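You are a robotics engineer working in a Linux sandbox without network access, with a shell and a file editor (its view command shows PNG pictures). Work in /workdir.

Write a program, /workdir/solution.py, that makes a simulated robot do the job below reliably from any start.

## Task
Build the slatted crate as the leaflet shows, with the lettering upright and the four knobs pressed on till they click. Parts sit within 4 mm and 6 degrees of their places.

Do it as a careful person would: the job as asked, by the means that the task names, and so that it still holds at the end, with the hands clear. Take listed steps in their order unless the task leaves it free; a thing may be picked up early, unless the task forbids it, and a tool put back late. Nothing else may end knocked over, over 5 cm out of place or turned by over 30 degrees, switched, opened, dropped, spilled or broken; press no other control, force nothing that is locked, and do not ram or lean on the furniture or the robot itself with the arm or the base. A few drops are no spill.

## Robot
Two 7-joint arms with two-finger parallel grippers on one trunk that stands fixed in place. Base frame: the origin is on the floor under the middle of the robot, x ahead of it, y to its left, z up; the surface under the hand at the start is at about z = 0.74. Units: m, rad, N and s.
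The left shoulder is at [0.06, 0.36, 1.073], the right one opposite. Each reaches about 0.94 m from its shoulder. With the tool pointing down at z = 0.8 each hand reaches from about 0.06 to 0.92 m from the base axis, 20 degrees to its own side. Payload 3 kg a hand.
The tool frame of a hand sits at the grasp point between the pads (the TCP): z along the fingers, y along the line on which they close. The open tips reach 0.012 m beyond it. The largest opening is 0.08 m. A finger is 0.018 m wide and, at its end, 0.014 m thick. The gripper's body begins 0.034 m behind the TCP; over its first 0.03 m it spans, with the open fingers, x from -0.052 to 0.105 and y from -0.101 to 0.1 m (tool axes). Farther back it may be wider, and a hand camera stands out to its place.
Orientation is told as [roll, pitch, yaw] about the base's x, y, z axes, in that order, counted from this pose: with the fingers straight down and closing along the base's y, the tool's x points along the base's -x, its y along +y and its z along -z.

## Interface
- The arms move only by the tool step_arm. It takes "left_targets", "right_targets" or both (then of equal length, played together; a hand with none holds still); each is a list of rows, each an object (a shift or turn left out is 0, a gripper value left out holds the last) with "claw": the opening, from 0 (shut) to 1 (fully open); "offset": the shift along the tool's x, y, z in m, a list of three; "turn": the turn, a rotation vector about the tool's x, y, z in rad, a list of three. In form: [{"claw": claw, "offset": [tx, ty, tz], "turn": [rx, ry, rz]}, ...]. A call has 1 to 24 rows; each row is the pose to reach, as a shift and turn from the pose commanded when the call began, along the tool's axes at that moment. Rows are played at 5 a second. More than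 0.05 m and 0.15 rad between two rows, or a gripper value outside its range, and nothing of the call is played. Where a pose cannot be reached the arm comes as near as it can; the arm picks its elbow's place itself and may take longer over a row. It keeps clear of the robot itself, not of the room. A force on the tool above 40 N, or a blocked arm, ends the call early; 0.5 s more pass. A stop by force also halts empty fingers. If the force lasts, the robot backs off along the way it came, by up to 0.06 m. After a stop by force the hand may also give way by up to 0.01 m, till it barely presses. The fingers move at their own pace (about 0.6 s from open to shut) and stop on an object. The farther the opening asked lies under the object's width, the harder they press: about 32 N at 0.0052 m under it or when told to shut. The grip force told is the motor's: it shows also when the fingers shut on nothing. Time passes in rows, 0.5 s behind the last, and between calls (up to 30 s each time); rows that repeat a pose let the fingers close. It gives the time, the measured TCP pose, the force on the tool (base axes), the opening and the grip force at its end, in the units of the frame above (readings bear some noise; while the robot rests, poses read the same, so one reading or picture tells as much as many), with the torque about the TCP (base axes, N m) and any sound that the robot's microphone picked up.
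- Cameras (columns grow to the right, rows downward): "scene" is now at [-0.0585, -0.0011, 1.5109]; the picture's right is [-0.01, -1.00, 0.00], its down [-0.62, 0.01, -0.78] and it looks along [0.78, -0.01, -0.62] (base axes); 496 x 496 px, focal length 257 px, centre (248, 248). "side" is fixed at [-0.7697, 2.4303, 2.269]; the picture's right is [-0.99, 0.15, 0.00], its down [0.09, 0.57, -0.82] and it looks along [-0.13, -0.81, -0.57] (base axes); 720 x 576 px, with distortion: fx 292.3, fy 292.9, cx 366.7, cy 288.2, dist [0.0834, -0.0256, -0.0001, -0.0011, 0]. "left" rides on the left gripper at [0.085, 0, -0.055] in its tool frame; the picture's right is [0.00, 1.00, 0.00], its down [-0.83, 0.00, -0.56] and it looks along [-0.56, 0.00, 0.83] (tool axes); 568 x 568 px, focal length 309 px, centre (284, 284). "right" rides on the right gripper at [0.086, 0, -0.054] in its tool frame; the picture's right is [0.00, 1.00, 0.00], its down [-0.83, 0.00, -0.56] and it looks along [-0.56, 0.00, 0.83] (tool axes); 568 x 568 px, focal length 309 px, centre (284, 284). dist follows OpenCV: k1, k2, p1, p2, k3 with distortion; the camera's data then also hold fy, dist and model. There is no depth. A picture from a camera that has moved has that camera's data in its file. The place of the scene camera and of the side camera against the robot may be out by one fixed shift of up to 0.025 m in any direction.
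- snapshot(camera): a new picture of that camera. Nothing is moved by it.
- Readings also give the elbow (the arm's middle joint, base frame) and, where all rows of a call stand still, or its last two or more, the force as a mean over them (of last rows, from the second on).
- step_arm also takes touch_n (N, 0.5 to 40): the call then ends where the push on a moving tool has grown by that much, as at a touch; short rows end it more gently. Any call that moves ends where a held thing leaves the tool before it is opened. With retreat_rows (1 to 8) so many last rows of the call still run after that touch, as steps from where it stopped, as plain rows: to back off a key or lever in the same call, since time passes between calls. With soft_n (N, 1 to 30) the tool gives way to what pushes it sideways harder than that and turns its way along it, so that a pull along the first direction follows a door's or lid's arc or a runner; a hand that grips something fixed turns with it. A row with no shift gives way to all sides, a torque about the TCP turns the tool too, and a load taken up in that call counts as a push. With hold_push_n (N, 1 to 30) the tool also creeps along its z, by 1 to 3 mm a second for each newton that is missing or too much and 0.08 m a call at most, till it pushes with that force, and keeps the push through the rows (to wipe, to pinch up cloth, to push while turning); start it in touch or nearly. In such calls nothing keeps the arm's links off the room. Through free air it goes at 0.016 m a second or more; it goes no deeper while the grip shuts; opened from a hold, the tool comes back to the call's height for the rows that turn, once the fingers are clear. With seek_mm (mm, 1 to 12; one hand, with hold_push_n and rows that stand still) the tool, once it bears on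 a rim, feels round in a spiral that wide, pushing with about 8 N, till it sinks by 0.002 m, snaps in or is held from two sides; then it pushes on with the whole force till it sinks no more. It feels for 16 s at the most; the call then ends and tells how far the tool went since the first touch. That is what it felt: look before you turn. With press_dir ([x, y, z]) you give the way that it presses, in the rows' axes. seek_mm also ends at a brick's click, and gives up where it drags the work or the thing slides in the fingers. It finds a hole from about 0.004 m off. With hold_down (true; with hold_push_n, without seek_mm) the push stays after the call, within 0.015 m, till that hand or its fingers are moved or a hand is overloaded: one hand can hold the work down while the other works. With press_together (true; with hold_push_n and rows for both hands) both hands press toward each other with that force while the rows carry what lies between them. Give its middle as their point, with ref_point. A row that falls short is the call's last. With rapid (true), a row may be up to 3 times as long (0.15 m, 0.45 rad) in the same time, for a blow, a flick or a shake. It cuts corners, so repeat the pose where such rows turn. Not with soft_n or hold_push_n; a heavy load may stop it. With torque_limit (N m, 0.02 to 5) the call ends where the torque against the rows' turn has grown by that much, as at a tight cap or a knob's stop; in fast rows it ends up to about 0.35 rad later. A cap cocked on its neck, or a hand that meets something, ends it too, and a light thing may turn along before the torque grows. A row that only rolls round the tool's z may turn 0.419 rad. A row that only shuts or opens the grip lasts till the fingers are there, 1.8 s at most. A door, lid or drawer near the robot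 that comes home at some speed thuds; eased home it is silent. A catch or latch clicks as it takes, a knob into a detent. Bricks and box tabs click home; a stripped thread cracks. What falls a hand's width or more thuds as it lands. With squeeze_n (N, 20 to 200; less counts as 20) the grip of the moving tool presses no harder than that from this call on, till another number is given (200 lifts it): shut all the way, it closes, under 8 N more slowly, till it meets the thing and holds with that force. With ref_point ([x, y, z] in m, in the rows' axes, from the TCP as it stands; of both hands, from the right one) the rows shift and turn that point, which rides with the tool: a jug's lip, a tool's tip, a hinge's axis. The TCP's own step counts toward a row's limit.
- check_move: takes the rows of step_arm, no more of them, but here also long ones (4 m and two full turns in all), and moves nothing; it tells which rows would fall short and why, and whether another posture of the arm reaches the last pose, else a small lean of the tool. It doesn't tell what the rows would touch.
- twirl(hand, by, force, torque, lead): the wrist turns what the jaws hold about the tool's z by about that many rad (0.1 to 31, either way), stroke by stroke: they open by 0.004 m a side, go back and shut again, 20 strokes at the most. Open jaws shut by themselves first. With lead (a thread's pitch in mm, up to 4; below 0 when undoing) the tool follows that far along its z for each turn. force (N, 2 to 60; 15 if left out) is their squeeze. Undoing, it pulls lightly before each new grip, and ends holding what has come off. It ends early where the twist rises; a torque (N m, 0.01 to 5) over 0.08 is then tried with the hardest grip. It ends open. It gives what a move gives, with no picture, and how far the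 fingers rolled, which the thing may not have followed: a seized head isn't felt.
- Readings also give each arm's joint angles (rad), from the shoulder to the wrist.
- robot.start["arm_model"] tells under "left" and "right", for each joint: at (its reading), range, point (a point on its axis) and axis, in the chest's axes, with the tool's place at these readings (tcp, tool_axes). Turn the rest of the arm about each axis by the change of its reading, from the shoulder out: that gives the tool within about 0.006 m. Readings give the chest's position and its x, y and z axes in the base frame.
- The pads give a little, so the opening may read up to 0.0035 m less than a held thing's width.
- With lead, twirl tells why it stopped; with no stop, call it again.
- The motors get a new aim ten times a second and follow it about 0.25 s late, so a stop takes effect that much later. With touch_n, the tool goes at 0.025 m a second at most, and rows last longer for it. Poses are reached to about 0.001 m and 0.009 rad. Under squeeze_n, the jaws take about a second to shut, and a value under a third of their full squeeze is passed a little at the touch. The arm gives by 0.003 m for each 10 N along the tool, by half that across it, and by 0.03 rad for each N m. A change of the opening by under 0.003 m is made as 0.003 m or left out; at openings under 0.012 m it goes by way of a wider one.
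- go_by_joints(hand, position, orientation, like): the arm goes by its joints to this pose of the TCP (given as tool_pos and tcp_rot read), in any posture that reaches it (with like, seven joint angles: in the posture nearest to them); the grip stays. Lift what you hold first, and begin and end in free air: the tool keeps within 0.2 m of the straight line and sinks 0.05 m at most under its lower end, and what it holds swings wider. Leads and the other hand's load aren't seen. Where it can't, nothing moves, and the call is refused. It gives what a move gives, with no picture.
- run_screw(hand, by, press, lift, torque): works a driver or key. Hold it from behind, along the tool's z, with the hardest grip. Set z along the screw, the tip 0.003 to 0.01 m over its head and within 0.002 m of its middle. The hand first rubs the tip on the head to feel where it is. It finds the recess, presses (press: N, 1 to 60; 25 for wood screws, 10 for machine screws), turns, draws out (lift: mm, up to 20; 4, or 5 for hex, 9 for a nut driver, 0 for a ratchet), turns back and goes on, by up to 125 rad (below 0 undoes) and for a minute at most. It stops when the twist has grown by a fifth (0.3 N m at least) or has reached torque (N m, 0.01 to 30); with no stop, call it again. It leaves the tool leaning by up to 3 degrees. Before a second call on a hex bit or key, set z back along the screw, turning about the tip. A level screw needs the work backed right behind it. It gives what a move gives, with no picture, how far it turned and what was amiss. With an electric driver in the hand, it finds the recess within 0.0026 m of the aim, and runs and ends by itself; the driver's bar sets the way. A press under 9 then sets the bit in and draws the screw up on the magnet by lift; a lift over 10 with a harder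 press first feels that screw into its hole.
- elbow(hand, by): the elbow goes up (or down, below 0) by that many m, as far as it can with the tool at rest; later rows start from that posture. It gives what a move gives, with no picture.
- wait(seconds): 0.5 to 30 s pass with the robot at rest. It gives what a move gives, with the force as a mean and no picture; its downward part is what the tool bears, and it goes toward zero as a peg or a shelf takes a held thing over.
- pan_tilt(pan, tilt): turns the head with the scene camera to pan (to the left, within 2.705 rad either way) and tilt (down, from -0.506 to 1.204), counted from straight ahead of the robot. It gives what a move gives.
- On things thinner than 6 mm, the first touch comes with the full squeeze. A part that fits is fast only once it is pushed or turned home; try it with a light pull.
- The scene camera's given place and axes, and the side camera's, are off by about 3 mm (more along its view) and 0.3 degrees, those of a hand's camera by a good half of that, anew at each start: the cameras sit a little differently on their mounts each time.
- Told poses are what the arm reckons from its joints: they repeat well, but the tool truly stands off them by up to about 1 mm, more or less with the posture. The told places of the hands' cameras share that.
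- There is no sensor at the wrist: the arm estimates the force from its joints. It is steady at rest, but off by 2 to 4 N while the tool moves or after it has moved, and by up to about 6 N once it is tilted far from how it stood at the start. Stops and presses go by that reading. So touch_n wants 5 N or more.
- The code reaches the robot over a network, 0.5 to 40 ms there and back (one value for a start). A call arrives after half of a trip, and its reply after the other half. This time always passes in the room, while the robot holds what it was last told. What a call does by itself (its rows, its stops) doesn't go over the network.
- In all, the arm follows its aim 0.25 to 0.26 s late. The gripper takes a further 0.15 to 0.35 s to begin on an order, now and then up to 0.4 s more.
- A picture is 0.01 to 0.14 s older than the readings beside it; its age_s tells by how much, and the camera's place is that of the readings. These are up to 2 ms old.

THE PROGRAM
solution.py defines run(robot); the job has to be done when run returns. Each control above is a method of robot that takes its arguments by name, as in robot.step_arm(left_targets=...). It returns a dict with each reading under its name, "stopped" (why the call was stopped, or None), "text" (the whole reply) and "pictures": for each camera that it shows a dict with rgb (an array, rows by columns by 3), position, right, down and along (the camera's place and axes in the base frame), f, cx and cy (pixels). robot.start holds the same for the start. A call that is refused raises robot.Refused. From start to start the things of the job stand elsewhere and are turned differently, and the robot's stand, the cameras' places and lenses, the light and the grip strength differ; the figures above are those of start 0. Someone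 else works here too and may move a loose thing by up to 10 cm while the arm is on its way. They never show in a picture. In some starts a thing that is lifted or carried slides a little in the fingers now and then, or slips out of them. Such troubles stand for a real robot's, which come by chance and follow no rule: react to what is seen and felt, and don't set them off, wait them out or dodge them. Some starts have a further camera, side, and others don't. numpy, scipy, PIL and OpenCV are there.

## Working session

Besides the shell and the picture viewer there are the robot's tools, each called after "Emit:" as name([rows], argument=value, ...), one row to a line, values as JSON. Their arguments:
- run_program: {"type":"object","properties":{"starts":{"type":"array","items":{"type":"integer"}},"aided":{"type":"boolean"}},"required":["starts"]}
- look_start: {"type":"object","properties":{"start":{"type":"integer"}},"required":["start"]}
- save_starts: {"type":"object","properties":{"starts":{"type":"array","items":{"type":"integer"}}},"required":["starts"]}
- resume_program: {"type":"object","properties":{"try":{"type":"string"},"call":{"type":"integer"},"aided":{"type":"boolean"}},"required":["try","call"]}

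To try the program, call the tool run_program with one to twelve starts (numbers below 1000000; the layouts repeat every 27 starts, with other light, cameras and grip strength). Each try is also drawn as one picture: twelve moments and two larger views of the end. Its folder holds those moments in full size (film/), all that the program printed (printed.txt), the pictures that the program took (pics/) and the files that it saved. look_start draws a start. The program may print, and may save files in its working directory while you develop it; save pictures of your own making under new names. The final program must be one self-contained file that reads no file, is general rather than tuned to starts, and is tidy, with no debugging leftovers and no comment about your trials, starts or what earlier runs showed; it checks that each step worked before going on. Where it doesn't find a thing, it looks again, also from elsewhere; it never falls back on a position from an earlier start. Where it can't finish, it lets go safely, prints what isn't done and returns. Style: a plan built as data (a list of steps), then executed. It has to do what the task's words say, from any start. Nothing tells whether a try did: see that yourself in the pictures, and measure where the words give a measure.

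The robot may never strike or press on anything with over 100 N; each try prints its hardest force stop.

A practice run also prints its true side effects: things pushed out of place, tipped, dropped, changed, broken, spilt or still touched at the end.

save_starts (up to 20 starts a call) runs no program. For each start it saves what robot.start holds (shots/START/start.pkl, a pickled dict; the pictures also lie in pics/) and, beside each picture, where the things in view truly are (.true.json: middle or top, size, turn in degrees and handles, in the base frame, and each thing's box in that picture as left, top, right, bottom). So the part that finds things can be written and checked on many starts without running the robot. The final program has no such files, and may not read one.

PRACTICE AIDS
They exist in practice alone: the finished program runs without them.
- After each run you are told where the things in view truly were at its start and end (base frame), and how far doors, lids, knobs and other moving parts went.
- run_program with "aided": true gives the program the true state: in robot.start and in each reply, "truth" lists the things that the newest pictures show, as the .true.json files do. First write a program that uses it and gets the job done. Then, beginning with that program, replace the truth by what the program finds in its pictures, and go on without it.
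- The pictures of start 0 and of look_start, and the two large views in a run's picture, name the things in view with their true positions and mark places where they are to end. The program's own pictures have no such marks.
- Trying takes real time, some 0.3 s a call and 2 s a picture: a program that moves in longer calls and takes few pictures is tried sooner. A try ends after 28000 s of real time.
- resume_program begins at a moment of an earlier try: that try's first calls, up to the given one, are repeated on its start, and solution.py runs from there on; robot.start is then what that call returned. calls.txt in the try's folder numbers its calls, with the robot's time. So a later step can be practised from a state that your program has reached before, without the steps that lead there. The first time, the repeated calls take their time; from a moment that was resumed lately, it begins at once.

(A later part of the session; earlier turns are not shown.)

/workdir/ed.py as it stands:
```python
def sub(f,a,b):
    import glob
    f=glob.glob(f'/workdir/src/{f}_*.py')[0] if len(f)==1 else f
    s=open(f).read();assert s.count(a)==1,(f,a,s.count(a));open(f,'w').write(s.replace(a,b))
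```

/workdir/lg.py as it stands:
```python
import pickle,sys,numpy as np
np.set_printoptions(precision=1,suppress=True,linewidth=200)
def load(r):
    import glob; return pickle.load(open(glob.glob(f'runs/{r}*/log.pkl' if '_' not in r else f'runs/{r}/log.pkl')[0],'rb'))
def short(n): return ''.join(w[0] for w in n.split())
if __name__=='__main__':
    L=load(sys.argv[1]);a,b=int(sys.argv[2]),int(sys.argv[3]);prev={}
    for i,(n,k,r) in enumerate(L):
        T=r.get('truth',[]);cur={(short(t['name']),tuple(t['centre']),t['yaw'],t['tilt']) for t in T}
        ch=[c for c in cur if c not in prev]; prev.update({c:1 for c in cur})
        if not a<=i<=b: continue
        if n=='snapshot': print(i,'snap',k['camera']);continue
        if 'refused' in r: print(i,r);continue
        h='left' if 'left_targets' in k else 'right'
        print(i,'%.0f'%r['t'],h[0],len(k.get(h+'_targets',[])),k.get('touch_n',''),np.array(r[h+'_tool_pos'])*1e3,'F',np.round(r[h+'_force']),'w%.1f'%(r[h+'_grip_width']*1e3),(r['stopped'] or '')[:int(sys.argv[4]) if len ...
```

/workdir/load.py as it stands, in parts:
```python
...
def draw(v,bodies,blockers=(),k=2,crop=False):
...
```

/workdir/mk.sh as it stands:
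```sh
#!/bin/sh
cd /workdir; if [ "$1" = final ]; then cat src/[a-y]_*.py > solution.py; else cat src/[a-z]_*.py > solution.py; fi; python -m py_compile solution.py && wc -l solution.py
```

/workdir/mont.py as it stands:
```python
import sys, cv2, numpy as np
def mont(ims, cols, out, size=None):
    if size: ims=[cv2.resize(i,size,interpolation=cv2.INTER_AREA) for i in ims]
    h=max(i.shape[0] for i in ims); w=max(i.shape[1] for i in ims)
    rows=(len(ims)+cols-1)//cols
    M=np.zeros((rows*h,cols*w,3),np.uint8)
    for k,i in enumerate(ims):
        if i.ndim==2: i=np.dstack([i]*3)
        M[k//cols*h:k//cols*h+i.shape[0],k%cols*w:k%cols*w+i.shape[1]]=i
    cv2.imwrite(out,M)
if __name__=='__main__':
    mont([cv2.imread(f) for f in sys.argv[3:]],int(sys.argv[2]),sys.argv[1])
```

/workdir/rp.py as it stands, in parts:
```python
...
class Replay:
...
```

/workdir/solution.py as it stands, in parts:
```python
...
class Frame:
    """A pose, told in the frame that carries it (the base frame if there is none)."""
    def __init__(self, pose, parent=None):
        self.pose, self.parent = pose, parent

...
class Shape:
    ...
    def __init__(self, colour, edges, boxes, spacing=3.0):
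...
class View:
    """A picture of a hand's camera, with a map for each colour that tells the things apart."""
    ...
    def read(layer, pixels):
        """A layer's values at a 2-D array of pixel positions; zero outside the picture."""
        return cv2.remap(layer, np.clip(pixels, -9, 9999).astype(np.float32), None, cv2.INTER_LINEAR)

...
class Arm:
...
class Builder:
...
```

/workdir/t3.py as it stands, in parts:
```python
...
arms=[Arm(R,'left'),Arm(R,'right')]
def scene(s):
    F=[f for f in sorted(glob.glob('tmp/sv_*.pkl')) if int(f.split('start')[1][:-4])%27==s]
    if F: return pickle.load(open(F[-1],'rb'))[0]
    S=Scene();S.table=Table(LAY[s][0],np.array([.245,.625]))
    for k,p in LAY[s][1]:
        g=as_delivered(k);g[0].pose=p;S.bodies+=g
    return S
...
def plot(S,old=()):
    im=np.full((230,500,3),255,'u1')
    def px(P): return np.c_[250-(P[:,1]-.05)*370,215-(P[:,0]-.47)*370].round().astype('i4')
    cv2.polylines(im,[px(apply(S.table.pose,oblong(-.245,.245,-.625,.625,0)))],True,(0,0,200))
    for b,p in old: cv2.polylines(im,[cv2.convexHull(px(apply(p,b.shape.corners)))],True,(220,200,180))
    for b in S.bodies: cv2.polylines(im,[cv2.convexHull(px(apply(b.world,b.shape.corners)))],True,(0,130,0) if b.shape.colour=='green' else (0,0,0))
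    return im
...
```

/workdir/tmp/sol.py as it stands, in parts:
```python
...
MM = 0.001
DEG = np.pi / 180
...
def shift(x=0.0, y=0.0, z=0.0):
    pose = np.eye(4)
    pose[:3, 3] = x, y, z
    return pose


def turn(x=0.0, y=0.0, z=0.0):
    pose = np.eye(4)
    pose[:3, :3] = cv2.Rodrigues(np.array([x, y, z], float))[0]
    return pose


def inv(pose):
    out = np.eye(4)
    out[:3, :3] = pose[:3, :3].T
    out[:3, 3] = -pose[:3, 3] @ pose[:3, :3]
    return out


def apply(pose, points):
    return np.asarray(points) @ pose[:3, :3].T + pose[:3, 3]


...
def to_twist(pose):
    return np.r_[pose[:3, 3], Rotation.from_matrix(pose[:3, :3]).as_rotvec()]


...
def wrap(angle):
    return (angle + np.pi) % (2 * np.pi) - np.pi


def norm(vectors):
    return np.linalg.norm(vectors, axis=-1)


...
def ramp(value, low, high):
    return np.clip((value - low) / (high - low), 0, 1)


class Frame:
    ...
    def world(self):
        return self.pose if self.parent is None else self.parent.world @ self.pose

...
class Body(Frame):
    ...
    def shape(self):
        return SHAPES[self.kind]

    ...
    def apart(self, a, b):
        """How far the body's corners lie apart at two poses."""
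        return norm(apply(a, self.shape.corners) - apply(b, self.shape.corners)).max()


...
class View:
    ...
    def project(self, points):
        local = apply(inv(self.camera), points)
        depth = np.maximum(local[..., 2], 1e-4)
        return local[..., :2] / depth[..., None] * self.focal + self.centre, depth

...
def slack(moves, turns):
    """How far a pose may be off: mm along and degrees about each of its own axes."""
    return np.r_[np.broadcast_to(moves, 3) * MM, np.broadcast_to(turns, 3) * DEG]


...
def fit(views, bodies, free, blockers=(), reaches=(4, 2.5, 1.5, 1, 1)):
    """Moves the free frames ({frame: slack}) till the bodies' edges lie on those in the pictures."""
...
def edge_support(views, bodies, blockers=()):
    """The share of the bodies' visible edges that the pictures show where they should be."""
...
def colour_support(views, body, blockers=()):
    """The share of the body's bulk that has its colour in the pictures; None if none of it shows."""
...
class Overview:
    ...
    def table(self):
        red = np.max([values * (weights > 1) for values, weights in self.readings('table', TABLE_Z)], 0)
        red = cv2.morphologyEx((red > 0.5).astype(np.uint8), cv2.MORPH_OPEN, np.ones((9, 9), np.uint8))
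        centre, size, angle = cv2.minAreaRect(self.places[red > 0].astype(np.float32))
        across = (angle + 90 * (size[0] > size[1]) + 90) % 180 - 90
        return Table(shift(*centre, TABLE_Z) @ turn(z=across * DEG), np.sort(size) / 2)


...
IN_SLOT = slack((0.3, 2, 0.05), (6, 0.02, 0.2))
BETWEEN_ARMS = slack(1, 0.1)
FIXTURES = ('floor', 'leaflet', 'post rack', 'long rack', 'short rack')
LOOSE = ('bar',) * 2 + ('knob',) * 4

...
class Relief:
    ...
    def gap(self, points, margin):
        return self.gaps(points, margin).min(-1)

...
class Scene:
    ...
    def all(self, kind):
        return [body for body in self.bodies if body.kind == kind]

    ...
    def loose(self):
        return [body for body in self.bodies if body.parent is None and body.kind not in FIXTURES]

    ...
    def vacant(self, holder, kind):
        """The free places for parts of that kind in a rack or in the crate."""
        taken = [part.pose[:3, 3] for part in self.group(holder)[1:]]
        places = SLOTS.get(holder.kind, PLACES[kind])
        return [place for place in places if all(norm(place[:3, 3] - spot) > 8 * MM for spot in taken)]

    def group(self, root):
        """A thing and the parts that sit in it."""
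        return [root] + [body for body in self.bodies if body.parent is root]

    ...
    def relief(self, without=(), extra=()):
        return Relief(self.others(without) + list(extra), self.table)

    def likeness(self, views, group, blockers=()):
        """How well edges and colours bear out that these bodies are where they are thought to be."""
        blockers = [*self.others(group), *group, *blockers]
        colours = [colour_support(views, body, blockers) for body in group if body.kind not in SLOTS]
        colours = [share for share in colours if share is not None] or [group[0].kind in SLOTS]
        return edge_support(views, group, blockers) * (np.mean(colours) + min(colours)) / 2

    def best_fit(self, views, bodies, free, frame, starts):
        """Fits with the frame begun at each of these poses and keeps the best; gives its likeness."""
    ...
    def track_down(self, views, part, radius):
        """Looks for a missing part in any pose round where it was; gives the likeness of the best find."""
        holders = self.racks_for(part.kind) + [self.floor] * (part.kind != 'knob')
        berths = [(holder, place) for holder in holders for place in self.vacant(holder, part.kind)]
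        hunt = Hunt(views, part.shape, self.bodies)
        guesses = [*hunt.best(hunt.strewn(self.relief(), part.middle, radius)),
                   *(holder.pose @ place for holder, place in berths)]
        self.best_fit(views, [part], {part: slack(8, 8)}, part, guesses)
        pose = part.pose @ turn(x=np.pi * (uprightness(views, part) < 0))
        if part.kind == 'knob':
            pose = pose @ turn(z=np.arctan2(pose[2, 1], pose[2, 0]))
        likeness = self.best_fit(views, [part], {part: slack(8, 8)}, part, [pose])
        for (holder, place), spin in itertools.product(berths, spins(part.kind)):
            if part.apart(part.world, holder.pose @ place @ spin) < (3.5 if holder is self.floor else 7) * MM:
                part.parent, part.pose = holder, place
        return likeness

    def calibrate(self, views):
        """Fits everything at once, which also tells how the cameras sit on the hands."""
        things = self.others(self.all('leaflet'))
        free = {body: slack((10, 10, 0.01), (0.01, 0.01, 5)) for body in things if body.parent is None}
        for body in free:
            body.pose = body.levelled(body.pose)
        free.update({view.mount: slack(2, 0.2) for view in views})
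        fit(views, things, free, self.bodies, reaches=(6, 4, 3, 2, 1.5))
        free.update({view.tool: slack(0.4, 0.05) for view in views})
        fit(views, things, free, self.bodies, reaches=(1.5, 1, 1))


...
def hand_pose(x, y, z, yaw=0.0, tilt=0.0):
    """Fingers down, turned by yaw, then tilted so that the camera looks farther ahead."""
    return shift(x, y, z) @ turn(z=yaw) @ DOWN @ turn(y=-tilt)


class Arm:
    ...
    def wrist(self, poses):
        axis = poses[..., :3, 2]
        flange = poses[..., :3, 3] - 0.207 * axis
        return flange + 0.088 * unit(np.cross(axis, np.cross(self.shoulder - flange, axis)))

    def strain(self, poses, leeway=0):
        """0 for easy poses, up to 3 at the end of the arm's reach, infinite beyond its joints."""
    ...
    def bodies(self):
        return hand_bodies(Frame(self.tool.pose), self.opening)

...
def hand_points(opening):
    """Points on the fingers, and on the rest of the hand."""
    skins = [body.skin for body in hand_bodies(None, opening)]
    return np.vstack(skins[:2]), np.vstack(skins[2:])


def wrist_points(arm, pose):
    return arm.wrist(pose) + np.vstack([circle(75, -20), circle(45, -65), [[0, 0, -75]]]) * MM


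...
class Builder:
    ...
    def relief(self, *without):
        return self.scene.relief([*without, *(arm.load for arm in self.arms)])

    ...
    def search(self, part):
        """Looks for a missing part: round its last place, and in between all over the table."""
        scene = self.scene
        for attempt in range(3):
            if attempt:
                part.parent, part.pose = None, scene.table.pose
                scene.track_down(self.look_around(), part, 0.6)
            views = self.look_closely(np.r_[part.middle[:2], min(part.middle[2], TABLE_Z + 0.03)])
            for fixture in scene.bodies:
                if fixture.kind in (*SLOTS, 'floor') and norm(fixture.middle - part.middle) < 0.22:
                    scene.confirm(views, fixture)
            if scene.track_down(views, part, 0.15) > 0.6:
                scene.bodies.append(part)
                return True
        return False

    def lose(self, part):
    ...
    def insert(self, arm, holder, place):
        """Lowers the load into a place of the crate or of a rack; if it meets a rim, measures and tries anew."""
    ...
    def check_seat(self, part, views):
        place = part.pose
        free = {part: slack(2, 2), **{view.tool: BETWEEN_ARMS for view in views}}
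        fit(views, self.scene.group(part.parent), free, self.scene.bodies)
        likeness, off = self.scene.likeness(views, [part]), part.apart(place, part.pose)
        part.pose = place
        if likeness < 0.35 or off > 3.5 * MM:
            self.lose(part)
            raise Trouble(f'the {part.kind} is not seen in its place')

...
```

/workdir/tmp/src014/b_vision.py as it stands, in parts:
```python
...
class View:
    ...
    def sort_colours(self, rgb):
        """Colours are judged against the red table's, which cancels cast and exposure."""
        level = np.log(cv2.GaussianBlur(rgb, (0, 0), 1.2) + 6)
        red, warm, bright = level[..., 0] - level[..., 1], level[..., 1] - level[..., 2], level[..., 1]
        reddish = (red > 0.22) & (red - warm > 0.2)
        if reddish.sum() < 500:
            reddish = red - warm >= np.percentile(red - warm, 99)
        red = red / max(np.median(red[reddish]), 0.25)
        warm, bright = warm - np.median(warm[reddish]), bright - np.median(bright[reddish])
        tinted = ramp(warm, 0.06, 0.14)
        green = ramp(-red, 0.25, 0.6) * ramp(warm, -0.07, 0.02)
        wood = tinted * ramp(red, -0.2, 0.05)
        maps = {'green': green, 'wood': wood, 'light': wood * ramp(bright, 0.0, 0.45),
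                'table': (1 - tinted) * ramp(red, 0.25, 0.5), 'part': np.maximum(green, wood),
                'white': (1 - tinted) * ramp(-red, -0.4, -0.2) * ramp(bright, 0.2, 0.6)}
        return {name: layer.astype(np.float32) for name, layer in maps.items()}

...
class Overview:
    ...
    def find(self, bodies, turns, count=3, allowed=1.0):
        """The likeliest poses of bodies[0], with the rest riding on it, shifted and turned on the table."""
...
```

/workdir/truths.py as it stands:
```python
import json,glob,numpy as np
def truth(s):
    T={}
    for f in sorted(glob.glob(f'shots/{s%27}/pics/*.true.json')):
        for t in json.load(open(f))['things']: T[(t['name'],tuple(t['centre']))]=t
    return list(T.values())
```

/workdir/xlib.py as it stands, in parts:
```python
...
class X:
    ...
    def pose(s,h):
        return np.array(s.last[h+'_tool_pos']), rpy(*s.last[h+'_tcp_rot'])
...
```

```bash
cd /workdir && cat > src/z_debug.py <<'E'


_plain_run = run


def _install_probes(log, cases):
    import io, pickle, types

    class Packer(pickle.Pickler):
        def persistent_id(self, obj):
            if isinstance(obj, View):
                return 'view', obj.index, obj.tool, obj.mount, obj.hands
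            if isinstance(obj, type) and globals().get(obj.__name__) is obj and obj.__module__ == Frame.__module__:
                return 'class', obj.__name__
            if hasattr(type(obj), 'Refused'):
                return ('robot',)

    def pack(thing):
        out = io.BytesIO()
        Packer(out).dump(thing)
        return out.getvalue()

    look, init, held = Arm.look, Builder.__init__, []

    def numbered(arm):
        view = look(arm)
        view.index = len(log) - 1
        return view

    def remembered(builder, robot):
        init(builder, robot)
        held.append(builder)

    Arm.look, Builder.__init__ = numbered, remembered

    def probe(owner, name):
        plain = getattr(owner, name)

        def probed(*args, **kw):
            case = [len(log) - 1, name, pack((held[-1], args, kw)), 'raised']
            cases.append(case)
            case[3] = result = plain(*args, **kw)
            return result
        setattr(owner, name, probed)

    for name in ('confirm', 'track_down', 'locate'):
        probe(Scene, name)
    for name in ('check_seat', 'measure_load', 'make_room', 'fit_part', 'recover', 'finish', 'fetch', 'pass_on', 'inspect'):
        if hasattr(Builder, name):
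            probe(Builder, name) if name not in ('fetch', 'pass_on') else None


def run(robot):
    import pickle, traceback

    def strip(reply):
        return {k: ({c: {a: b for a, b in p.items() if a != 'rgb'} for c, p in v.items()} if k == 'pictures' else v)
                for k, v in reply.items()}

    log, cases = [('start', {}, strip(robot.start))], []
    _install_probes(log, cases)

    class Recorder:
        start, Refused = robot.start, robot.Refused

        def __getattr__(self, name):
            def call(**arguments):
                try:
                    reply = getattr(robot, name)(**arguments)
                except robot.Refused as error:
                    log.append((name, arguments, {'refused': str(error)}))
                    raise
                log.append((name, arguments, strip(reply)))
                return reply
            return call

    try:
        _plain_run(Recorder())
    except Exception:
        print(traceback.format_exc()[-700:])
    finally:
        pickle.dump(log, open('log.pkl', 'wb'))
        pickle.dump(cases, open('cases.pkl', 'wb'))
E
cat > cs.py <<'E'
# recorded cases
from load import *
import lg,io,os
from functools import lru_cache
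def rn(r): return os.path.basename(sorted(glob.glob(f'/workdir/runs/*_start{r}'))[-1]) if '_' not in str(r) else r
@lru_cache(None)
def cases(r): return pickle.load(open(f'runs/{rn(r)}/cases.pkl','rb'))
@lru_cache(None)
def pics(r):
    L=lg.load(rn(r));P=sorted((f for f in glob.glob(f'runs/{rn(r)}/pics/*.png') if not os.path.basename(f).startswith('000')),key=lambda f:int(os.path.basename(f).split('_')[0]))
    return L,dict(zip([i for i,l in enumerate(L) if l[0]=='snapshot'],P))
def unpack(r,c,views=True):
    class U(pickle.Unpickler):
        def persistent_load(s,p):
            if p[0]=='class': return getattr(sol,p[1])
            if p[0]=='view' and views:
                v=View.__new__(View);todo.append((v,p));return v
    todo=[];out=U(io.BytesIO(c[2])).load()
    for v,p in todo:
        L,P=pics(r);cam=L[p[1]][1]['camera']
        v.__init__(dict(L[p[1]][2]['pictures'][cam],rgb=cv2.imread(P[p[1]])[:,:,::-1]),*p[2:]);v.index=p[1]
    return out
def case(r,name,at=0): return unpack(r,next(c for c in cases(r) if c[1]==name and c[0]>=at))
if __name__=='__main__':
    # rebuild cases.pkl of a run by replaying its own program
    import rp,types
    r=rn(sys.argv[1]);src=open(f'runs/{r}/solution.py').read().split('_plain_run = run')[0]+open('src/z_debug.py').read()
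    m=types.ModuleType('m');exec(src,m.__dict__);R=rp.Replay(r);R.pics=[os.path.abspath(p) for p in pics(r)[1].values()];os.makedirs('tmp/rb'+r,exist_ok=True);os.chdir('tmp/rb'+r)
    try: m.run(R)
    except rp.End as e: print(e)
    os.system(f'cp cases.pkl /workdir/runs/{r}/')
E
export OMP_NUM_THREADS=1 OPENBLAS_NUM_THREADS=1; (python cs.py 32 | tail -1 | cut -c1-200 &  python cs.py 40 | tail -1; python cs.py 47 | tail -1; wait); ls -la runs/016*/cases.pkl
```

```text
Not done: fit knob 4
Not done: fit knob 4
Not done: fit long green slat 1, fit long green slat 2, fit short green slat 1, fit short green slat 2, fit bar 1, fit bar 2, fit knob 1, fit knob 2, fit knob 3, fit knob 4
-rw-r--r-- 1 agent agent 1683359 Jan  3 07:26 runs/016_start32/cases.pkl
-rw-r--r-- 1 agent agent 1396302 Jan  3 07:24 runs/016_start40/cases.pkl
-rw-r--r-- 1 agent agent 1359619 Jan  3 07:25 runs/016_start47/cases.pkl
```

```bash
cd /workdir && cat > c1.py <<'E'
from cs import *
from lg import short
ims=[]
for r in sys.argv[1:]:
    o=[]
    for c in cases(r):
        if c[1]=='check_seat':
            B,(_,part,V),_=unpack(r,c);place=part.pose
            free={part:slack(2,2),**{v.tool:BETWEEN_ARMS for v in V}};fit(V,B.scene.group(part.parent),free,B.scene.bodies)
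            L,off=B.scene.likeness(V,[part]),part.apart(place,part.pose)
            o.append('%s %.2f/%.1f'%(short(part.kind),L,off*1e3))
            if c[3]=='raised': print(c[0],to_twist(inv(place)@part.pose)*1e3);ims+=[draw(v,[part],B.scene.bodies) for v in V]
    print(r,*o)
if ims: mont(ims,2,'tmp/a.png',(700,700))
E
python c1.py 32 40 47
```

```text
204 [  1.3   0.1  -1.7   7.7 -27.    0.8]
32 p 0.86/0.3 p 0.85/0.5 p 0.85/1.1 p 0.83/1.3 lps 0.91/2.2 lps 0.93/0.9 sps 0.96/0.8 sps 0.87/1.2 lgs 0.78/4.8
40 p 0.82/0.6 p 0.82/0.7 p 0.80/0.3 p 0.83/0.5 lps 0.83/1.7 lps 0.84/1.6 sps 0.97/0.9 sps 0.84/1.2 lgs 0.77/1.5 lgs 0.82/1.3 sgs 0.75/1.0 sgs 0.79/1.4 b 0.92/1.3 b 0.85/0.9
47 p 0.84/0.4 p 0.83/0.9 p 0.83/0.4 p 0.84/0.5 lps 0.91/1.3 lps 0.81/1.9 sps 0.96/0.8 sps 0.93/1.0 lgs 0.68/2.1 lgs 0.79/2.6 sgs 0.84/0.7 sgs 0.94/0.5 b 0.95/0.9 b 0.86/0.9
```

View /workdir/tmp/a.png

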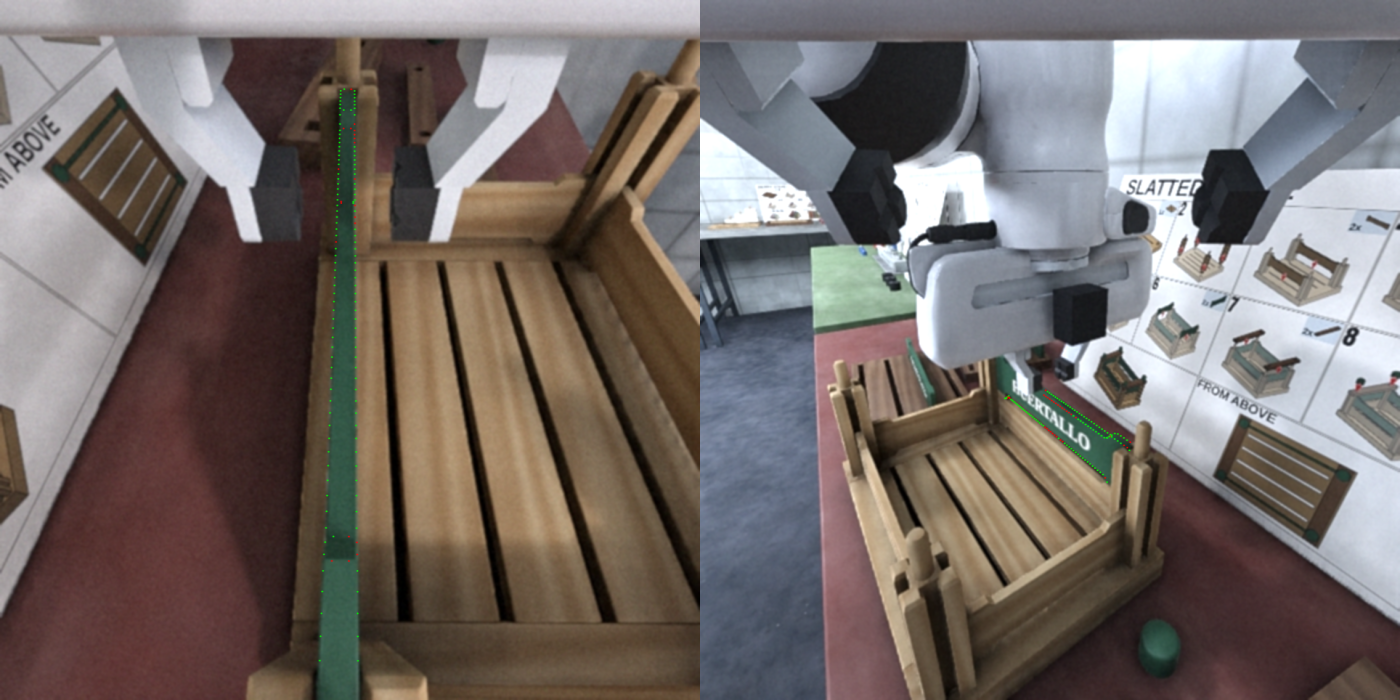

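```bash
cd /workdir && python - <<'E'
from cs import *
print([(c[0],c[1],c[3]) for c in cases('32') if 204<=c[0]<300 and c[1]!='confirm'])
B,(S,V,part,rad),_=case('32','track_down')
for h,p in [(S.floor,p) for p in S.vacant(S.floor,part.kind)]:
    part.pose=h.pose@p;print(S.likeness(V,[part]),edge_support(V,[part],S.bodies),colour_support(V,part,S.bodies));L=S.best_fit(V,[part],{part:slack(8,8)},part,[part.pose]);print(L,to_twist(inv(h.pose@p)@part.pose)*1e3)
B,(S,V,part,rad),_=case('32','track_down')
print(S.track_down(V,part,rad),part.middle,part.world[2,:3],part.parent)
mont([draw(v,[part],S.bodies) for v in V],3,'tmp/a.png',(480,480))
E
```

```text
[(204, 'check_seat', 'raised'), (204, 'recover', None), (218, 'track_down', np.float64(0.5105793219813944)), (236, 'track_down', np.float64(0.5777430663903017)), (249, 'track_down', np.float64(0.0)), (267, 'track_down', np.float64(0.5736911722880389)), (280, 'track_down', np.float64(0.0)), (280, 'fit_part', 'raised'), (291, 'measure_load', None), (296, 'measure_load', None)]
0.5523468323770597 0.7636579098495604 0.7232909
0.5059881775453768 [-0.   0.3 -0.1 12.1  1.8  1.3]
5.479657222404758e-07 0.29406913246879596 1.8633908e-06
3.0499339229015574e-07 [-0.3 -0.3 -0.1 30.6  0.1  0.1]
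0.5105793219813944 [0.7 0.1 0.8] [0. 0. 1.] <sol.Body object at 0x7f3d86b721b0>
```

View /workdir/tmp/a.png

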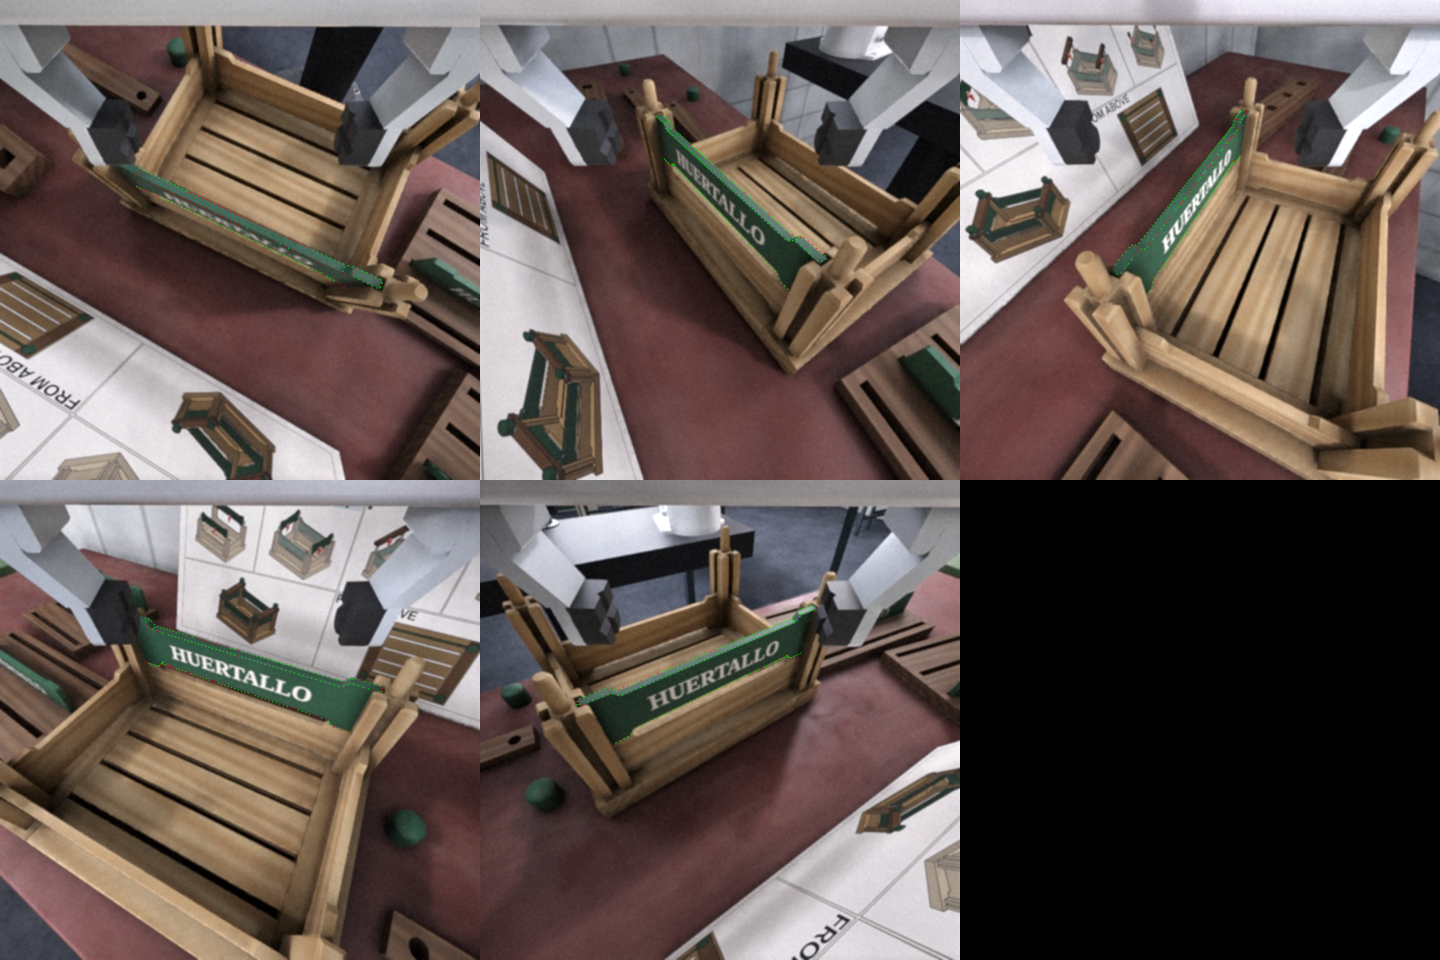

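```bash
cd /workdir && python - <<'E'
from cs import *
from t3 import plot,scene
np.set_printoptions(precision=3)
ims=[]
for r in ('40','47'):
    B,_,_=case(r,'recover');S=B.scene;k=S.loose()[0];a=B.arms[1];rel=B.relief(k)
    print(k.middle,apply(inv(S.all('post rack')[0].pose),k.middle),apply(inv(S.all('leaflet')[0].pose),k.middle),apply(inv(S.table.pose),k.middle))
    for tilt in (0,-18,-26,-35,-45,-55,-65):
        o=[]
        for yaw in range(-60,91,15):
            p=hand_pose(*k.middle+[0,0,.006],yaw*DEG,tilt*DEG);f,pl=(apply(p,q) for q in hand_points(.035))
            o.append('%d/%d/%d'%(norm(a.shoulder-a.wrist(p))*1e3,rel.gap(f,.0015)*1e3,rel.gap(np.vstack([pl,wrist_points(a,p)]),.0045)*1e3))
        print(tilt,*o)
    ims.append(plot(S))
for s in (3,6,24,26,9,12):ims.append(plot(scene(s)))
mont(ims,3,'tmp/a.png')
E
```

```text
[ 0.928 -0.219  0.75 ] [-0.087  0.138  0.01 ] [ 0.081 -0.27   0.009] [ 0.183 -0.269  0.01 ]
0 799/4/-1209 799/4/-1209 799/4/-1138 799/4/-238 799/4/-238 799/4/-190 799/4/-1138 799/4/-1209 799/4/-1209 799/4/-1209 799/4/-1209
-18 824/2/-1217 838/2/-1217 850/2/-1209 859/2/-1169 864/2/-1140 864/2/-1169 860/2/-1209 852/2/-1217 841/2/-1217 827/2/-1217 812/2/-1217
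-26 837/1/-1221 858/1/-1221 875/1/-1221 888/1/-1200 894/1/-1200 895/1/-1200 890/1/-1221 878/1/-1221 862/1/-1221 842/1/-1221 820/1/-1221
-35 853/1/-1226 880/1/-1226 903/1/-1226 920/1/-1221 929/1/-1221 930/1/-1221 923/1/-1226 908/1/-1226 886/1/-1226 859/1/-1226 830/1/-1226
-45 871/1/-1233 905/1/-1233 934/1/-1235 956/1/-1235 967/1/-1235 969/1/-1235 959/1/-1235 940/1/-1233 912/1/-1233 879/1/-1233 842/1/-1233
-55 889/1/-1239 930/1/-1239 964/1/-1250 990/1/-1250 1004/1/-1250 1005/1/-1250 994/1/-1250 971/1/-1239 938/1/-1239 899/1/-1239 856/1/-1239
-65 907/3/-1246 953/3/-1255 992/3/-1260 1021/3/-1264 1038/3/-1264 1039/3/-1264 1026/3/-1260 999/-4/-1255 962/3/-1246 918/3/-1246 870/3/-1246
[ 0.899 -0.22   0.75 ] [ 0.046 -0.104  0.01 ] [ 0.062 -0.253  0.009] [ 0.154 -0.269  0.01 ]
0 770/4/-238 770/4/-238 770/-185/-238 770/-185/-238 770/-185/-190 770/-137/-164 770/-113/-229 770/4/-205 770/4/-205 770/4/-205 770/4/-181
-18 795/2/-1195 809/2/-1178 821/-182/-1157 830/-186/-1114 835/-200/-1060 835/-165/-1114 832/-132/-1157 824/-99/-1178 813/2/-1195 799/2/-1195 784/2/-224
-26 808/1/-1205 829/1/-1202 846/1/-1169 859/-187/-1160 866/-207/-1129 866/-179/-1160 861/-150/-1169 850/-111/-1202 833/-54/-1205 814/1/-1213 792/1/-234
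-35 824/1/-1219 851/1/-1210 874/1/-1195 891/-188/-1182 900/-227/-1168 902/-186/-1182 894/-158/-1195 879/-131/-1210 858/-83/-1219 831/1/-1226 802/1/-248
-45 842/1/-1227 876/1/-1221 905/1/-1214 927/-186/-1200 939/-235/-1194 940/-208/-1200 931/-184/-1214 912/-139/-1221 884/-112/-1227 851/-40/-1233 815/1/-261
-55 861/1/-1239 901/1/-1232 935/1/-1232 961/-182/-1219 975/-240/-1219 977/-214/-1219 966/-190/-1232 943/-166/-1232 911/-118/-1239 872/-70/-1239 829/1/-268
-65 879/3/-1246 924/3/-1243 963/3/-1243 992/3/-1239 1009/-246/-1239 1011/-222/-1239 998/-198/-1243 972/-172/-1243 935/-126/-1246 891/-76/-1246 843/3/-275
```

View /workdir/tmp/a.png

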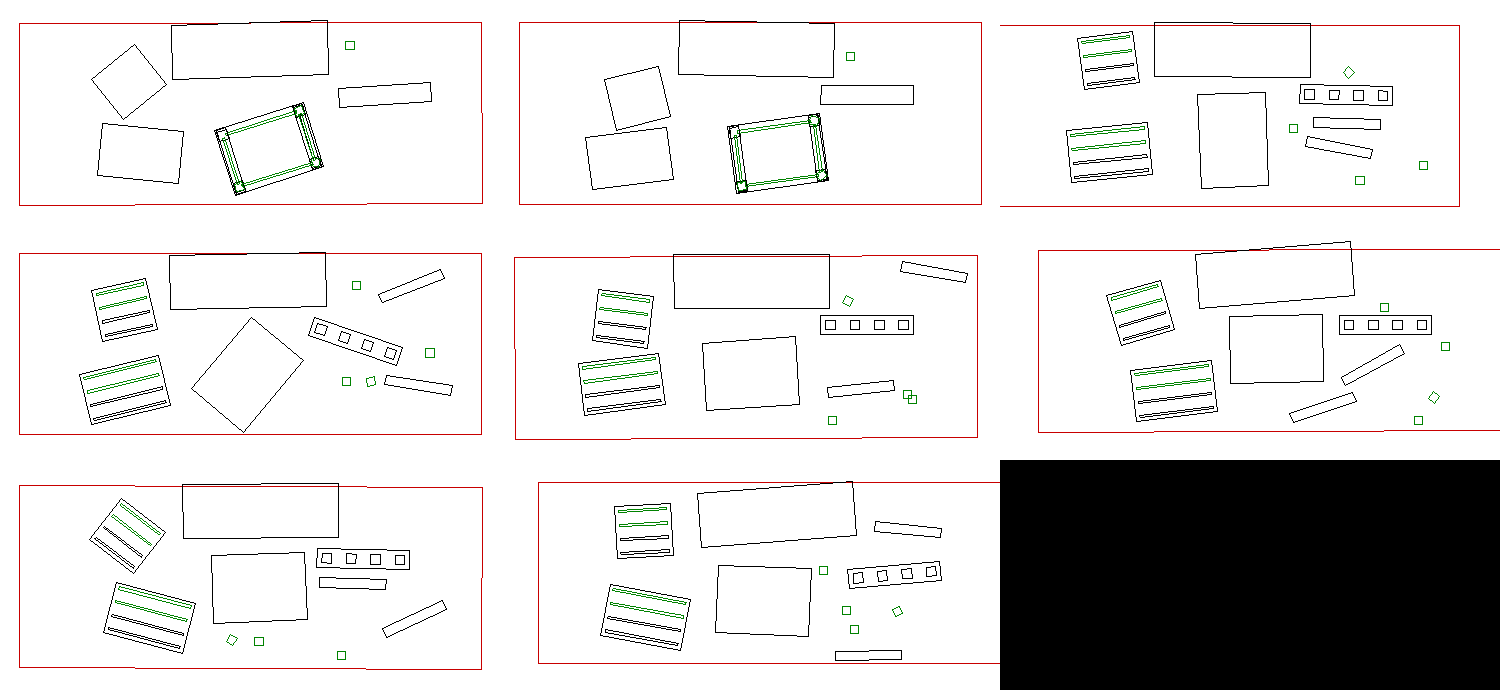

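```bash
cd /workdir && cat > tmp/q.py <<'E'
import sys; sys.path.insert(0,'/workdir')
from cs import *
for r in ('40','47'):
    B,_,_=case(r,'recover');S=B.scene;k=S.loose()[0];a=B.arms[1];rel=B.relief(k)
    for tilt in (-26,-35,-45,-55,-62):
        o=[]
        for yaw in range(-15,76,15):
            p=hand_pose(*k.middle+[0,0,.006],(180+yaw)*DEG,tilt*DEG);f,pl=(apply(p,q) for q in hand_points(.035))
            o.append('%d/%d/%d/%.1f'%(norm(a.shoulder-a.wrist(p))*1e3,rel.gap(f,.0015)*1e3,rel.gap(np.vstack([pl,wrist_points(a,p)]),.0045)*1e3,a.strain(p)))
        print(tilt,*o)
print(lg.load(rn(40))[0][2]['arm_model']['right']['range'],a.mid_roll,B.arms[0].mid_roll)
E
python tmp/q.py
```

```text
-26 735/1/-1151/inf 730/1/-1151/inf 730/1/-1151/inf 733/1/-90/inf 742/1/-185/inf 755/1/-1213/inf 772/1/-1221/inf
-35 722/1/-239/inf 717/1/-186/inf 717/1/-138/inf 720/1/-90/inf 730/1/-18/inf 745/1/-1215/inf 767/1/-1226/inf
-45 713/1/-235/2.9 710/1/-163/2.4 710/1/-115/2.6 712/1/-67/inf 721/1/4/inf 738/1/-1212/inf 764/1/-1233/inf
-55 710/1/-221/2.3 711/1/-149/2.6 712/1/-93/inf 710/1/-45/inf 716/1/-1/inf 735/1/-1208/inf 765/1/-1239/inf
-62 710/2/-216/2.1 715/2/-144/inf 718/2/-96/inf 710/2/-32/inf 715/2/-9/inf 734/2/-9/inf 767/2/-1244/inf
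-26 707/-182/-209/1.9 702/-158/-137/1.3 701/-112/-89/1.4 705/1/-192/inf 713/1/-192/inf 726/1/-192/inf 743/1/-170/inf
-35 694/-181/-185/0.5 689/-137/-113/0.4 689/-109/-89/0.5 692/1/-175/inf 701/1/-175/inf 717/1/-175/inf 738/1/-154/inf
-45 686/-162/-169/0.1 683/-134/-97/0.3 683/-86/-67/0.5 685/1/-19/inf 693/1/-115/inf 710/1/-112/2.7 736/1/-112/inf
-55 683/-158/-165/0.1 684/-134/-93/0.2 685/1/-53/inf 682/1/-14/inf 688/1/-8/inf 707/1/-4/2.1 737/1/-4/inf
-62 682/-159/-152/0.0 688/-121/-80/0.2 691/2/-47/inf 683/2/-24/inf 687/2/-19/0.5 706/2/-9/2.0 739/2/-9/inf
[[-2.86234, 2.86234], [-1.72788, 1.72788], [-2.86234, 2.86234], [0.10472, 3.03687], [-2.86234, 2.86234], [-0.57596, 3.12414], [-3.64774, 2.07694]] 0.7854000000000001 -0.7854000000000001
```

```bash
cd /workdir && cat > tmp/q.py <<'E'
import sys; sys.path.insert(0,'/workdir')
from cs import *
def dist(bodies,P):
    d=9
    for b in bodies:
        l=apply(inv(b.world),P)[:,None];bx=b.shape.boxes;d=min(d,norm(np.maximum(np.maximum(bx[:,0]-l,l-bx[:,1]),0)).min())
    return d
ims=[]
for r in ('40','47'):
    B,_,_=case(r,'recover');S=B.scene;k=S.loose()[0];a=B.arms[1];res=[]
    H=np.vstack(hand_points(.08));ob=S.all('leaflet')+S.all('post rack')
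    for tilt,yaw,back,skew in itertools.product(range(-35,-61,-5),range(10,76,5),(0,5),(0,10,-10)):
        p=shift(*k.middle+[0,0,.006])@turn(z=(180+yaw)*DEG)@turn(x=skew*DEG)@hand_pose(back*MM,.023,0,0,tilt*DEG)
        bk=a.shoulder-a.wrist(p);x,y,z=bk@p[:3,:3];roll=wrap(np.arctan2(y,x)-a.mid_roll)
        if norm(bk)>.715 or abs(roll)>2.8: continue
        P=apply(p,H);res.append((round(dist(ob,P)*1e3,1),round((P[:,2].min()-.74)*1e3),tilt,yaw,back,skew,round(norm(bk),3),round(roll,2)))
    for x in sorted(res)[::-1][:6]+sorted(x for x in res if x[5]==0)[::-1][:5]: print(*x)
    print()
    _,(_,V,_),_=case(r,'locate');v=V[5];c=v.project(k.middle)[0].astype(int);ims.append(cv2.resize(np.pad(v.image,((100,100),(100,100),(0,0)))[c[1]:c[1]+200,c[0]:c[0]+200][::-1,::-1,::-1],None,fx=2.5,fy=2.5)*1.5)
mont([np.clip(i,0,255) for i in ims],2,'tmp/a.png')
E
python tmp/q.py
```

```text
3.2 -7 -60 30 5 0 0.714 -2.74
0.0 2 -50 15 5 0 0.708 2.69
0.0 2 -50 15 0 0 0.713 2.69
0.0 2 -50 10 5 0 0.706 2.46
0.0 2 -50 10 0 0 0.711 2.46
0.0 1 -35 15 5 0 0.715 2.56
3.2 -7 -60 30 5 0 0.714 -2.74
0.0 2 -50 15 5 0 0.708 2.69
0.0 2 -50 15 0 0 0.713 2.69
0.0 2 -50 10 5 0 0.706 2.46
0.0 2 -50 10 0 0 0.711 2.46

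8.3 -11 -55 45 0 -10 0.711 -2.72
7.7 -11 -55 45 5 -10 0.707 -2.71
7.1 -11 -55 40 0 -10 0.704 -2.78
5.0 -14 -60 45 0 -10 0.709 -2.62
4.4 -14 -60 50 5 -10 0.714 -2.57
4.4 -14 -60 45 5 -10 0.705 -2.61
2.6 1 -45 50 5 0 0.71 -2.74
2.6 1 -45 50 0 0 0.714 -2.74
0.9 -2 -55 35 0 0 0.694 -2.79
0.0 2 -50 50 5 0 0.708 -2.64
0.0 2 -50 50 0 0 0.711 -2.65
```

View /workdir/tmp/a.png

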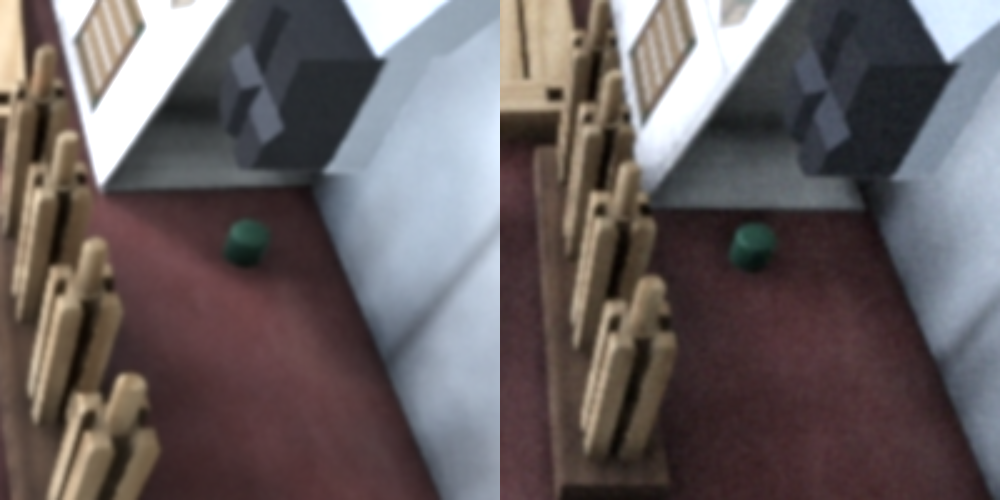

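```bash
cd /workdir && python - <<'E'
from ed import sub
V='/workdir/src/b_vision.py';V2='/workdir/src/b_vision2.py'
sub(V,"""        green = ramp(-red, 0.25, 0.6) * ramp(warm, -0.07, 0.02)
""","""        green = cv2.morphologyEx(ramp(-red, 0.25, 0.6) * ramp(warm, -0.07, 0.02), cv2.MORPH_CLOSE, np.ones((7, 7)))
""")
sub('c',"""        likeness = self.best_fit(views, [part], {part: slack(8, 8)}, part, [pose])
""","""        likeness = self.best_fit(views, [part], {part: slack(8, 8), **{view.tool: POSTURE for view in views}}, part, [pose])
""")
sub('c',"""BETWEEN_ARMS = slack(1, 0.1)
""","""BETWEEN_ARMS = slack(1, 0.1)
POSTURE = slack(0.4, 0.05)
""")
sub('c',"view.tool: slack(0.4, 0.05) for","view.tool: POSTURE for")
sub('f','''        scene = self.scene
        for attempt in range(3):
            if attempt:
''','''        scene, finds = self.scene, []
        for enough in (0.65, 0.55, 0):
            if finds:
''')
sub('f','''            if scene.track_down(views, part, 0.15) > 0.6:
                scene.bodies.append(part)
                return True
        return False
''','''            finds.append((scene.track_down(views, part, 0.15), part.parent, part.pose))
            likeness, part.parent, part.pose = max(finds, key=lambda find: find[0])
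            if likeness > enough:
                break
        if likeness > 0.45:
            scene.bodies.append(part)
        return likeness > 0.45
''')
sub('f','''        place = part.pose
        free = {part: slack(2, 2), **{view.tool: BETWEEN_ARMS for view in views}}
        fit(views, self.scene.group(part.parent), free, self.scene.bodies)
        likeness, off = self.scene.likeness(views, [part]), part.apart(place, part.pose)
        part.pose = place
        if likeness < 0.35 or off > 3.5 * MM:
''','''        place = part.pose
        free = {part: slack(2, 2), **{view.tool: BETWEEN_ARMS for view in views}}
        fit(views, self.scene.group(part.parent), free, self.scene.bodies)
        likeness = self.scene.likeness(views, [part])
        off = apply(part.pose, part.shape.corners) - apply(place, part.shape.corners)
        part.pose = place
        if likeness < 0.35 or max(off[:, 2].max(), norm(off[:, :2]).max()) > 3.5 * MM:
''')
E
sh mk.sh; python - <<'E'
from cs import *
B,(S,V,part,rad),_=case('32','track_down')
print(S.track_down(V,part,rad),part.middle,part.world[2,:3],part.parent)
E
```

```text
2080 solution.py
0.618568484542066 [0.7 0.1 0.8] [0. 0. 1.] <sol.Body object at 0x7f34c870c440>
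```

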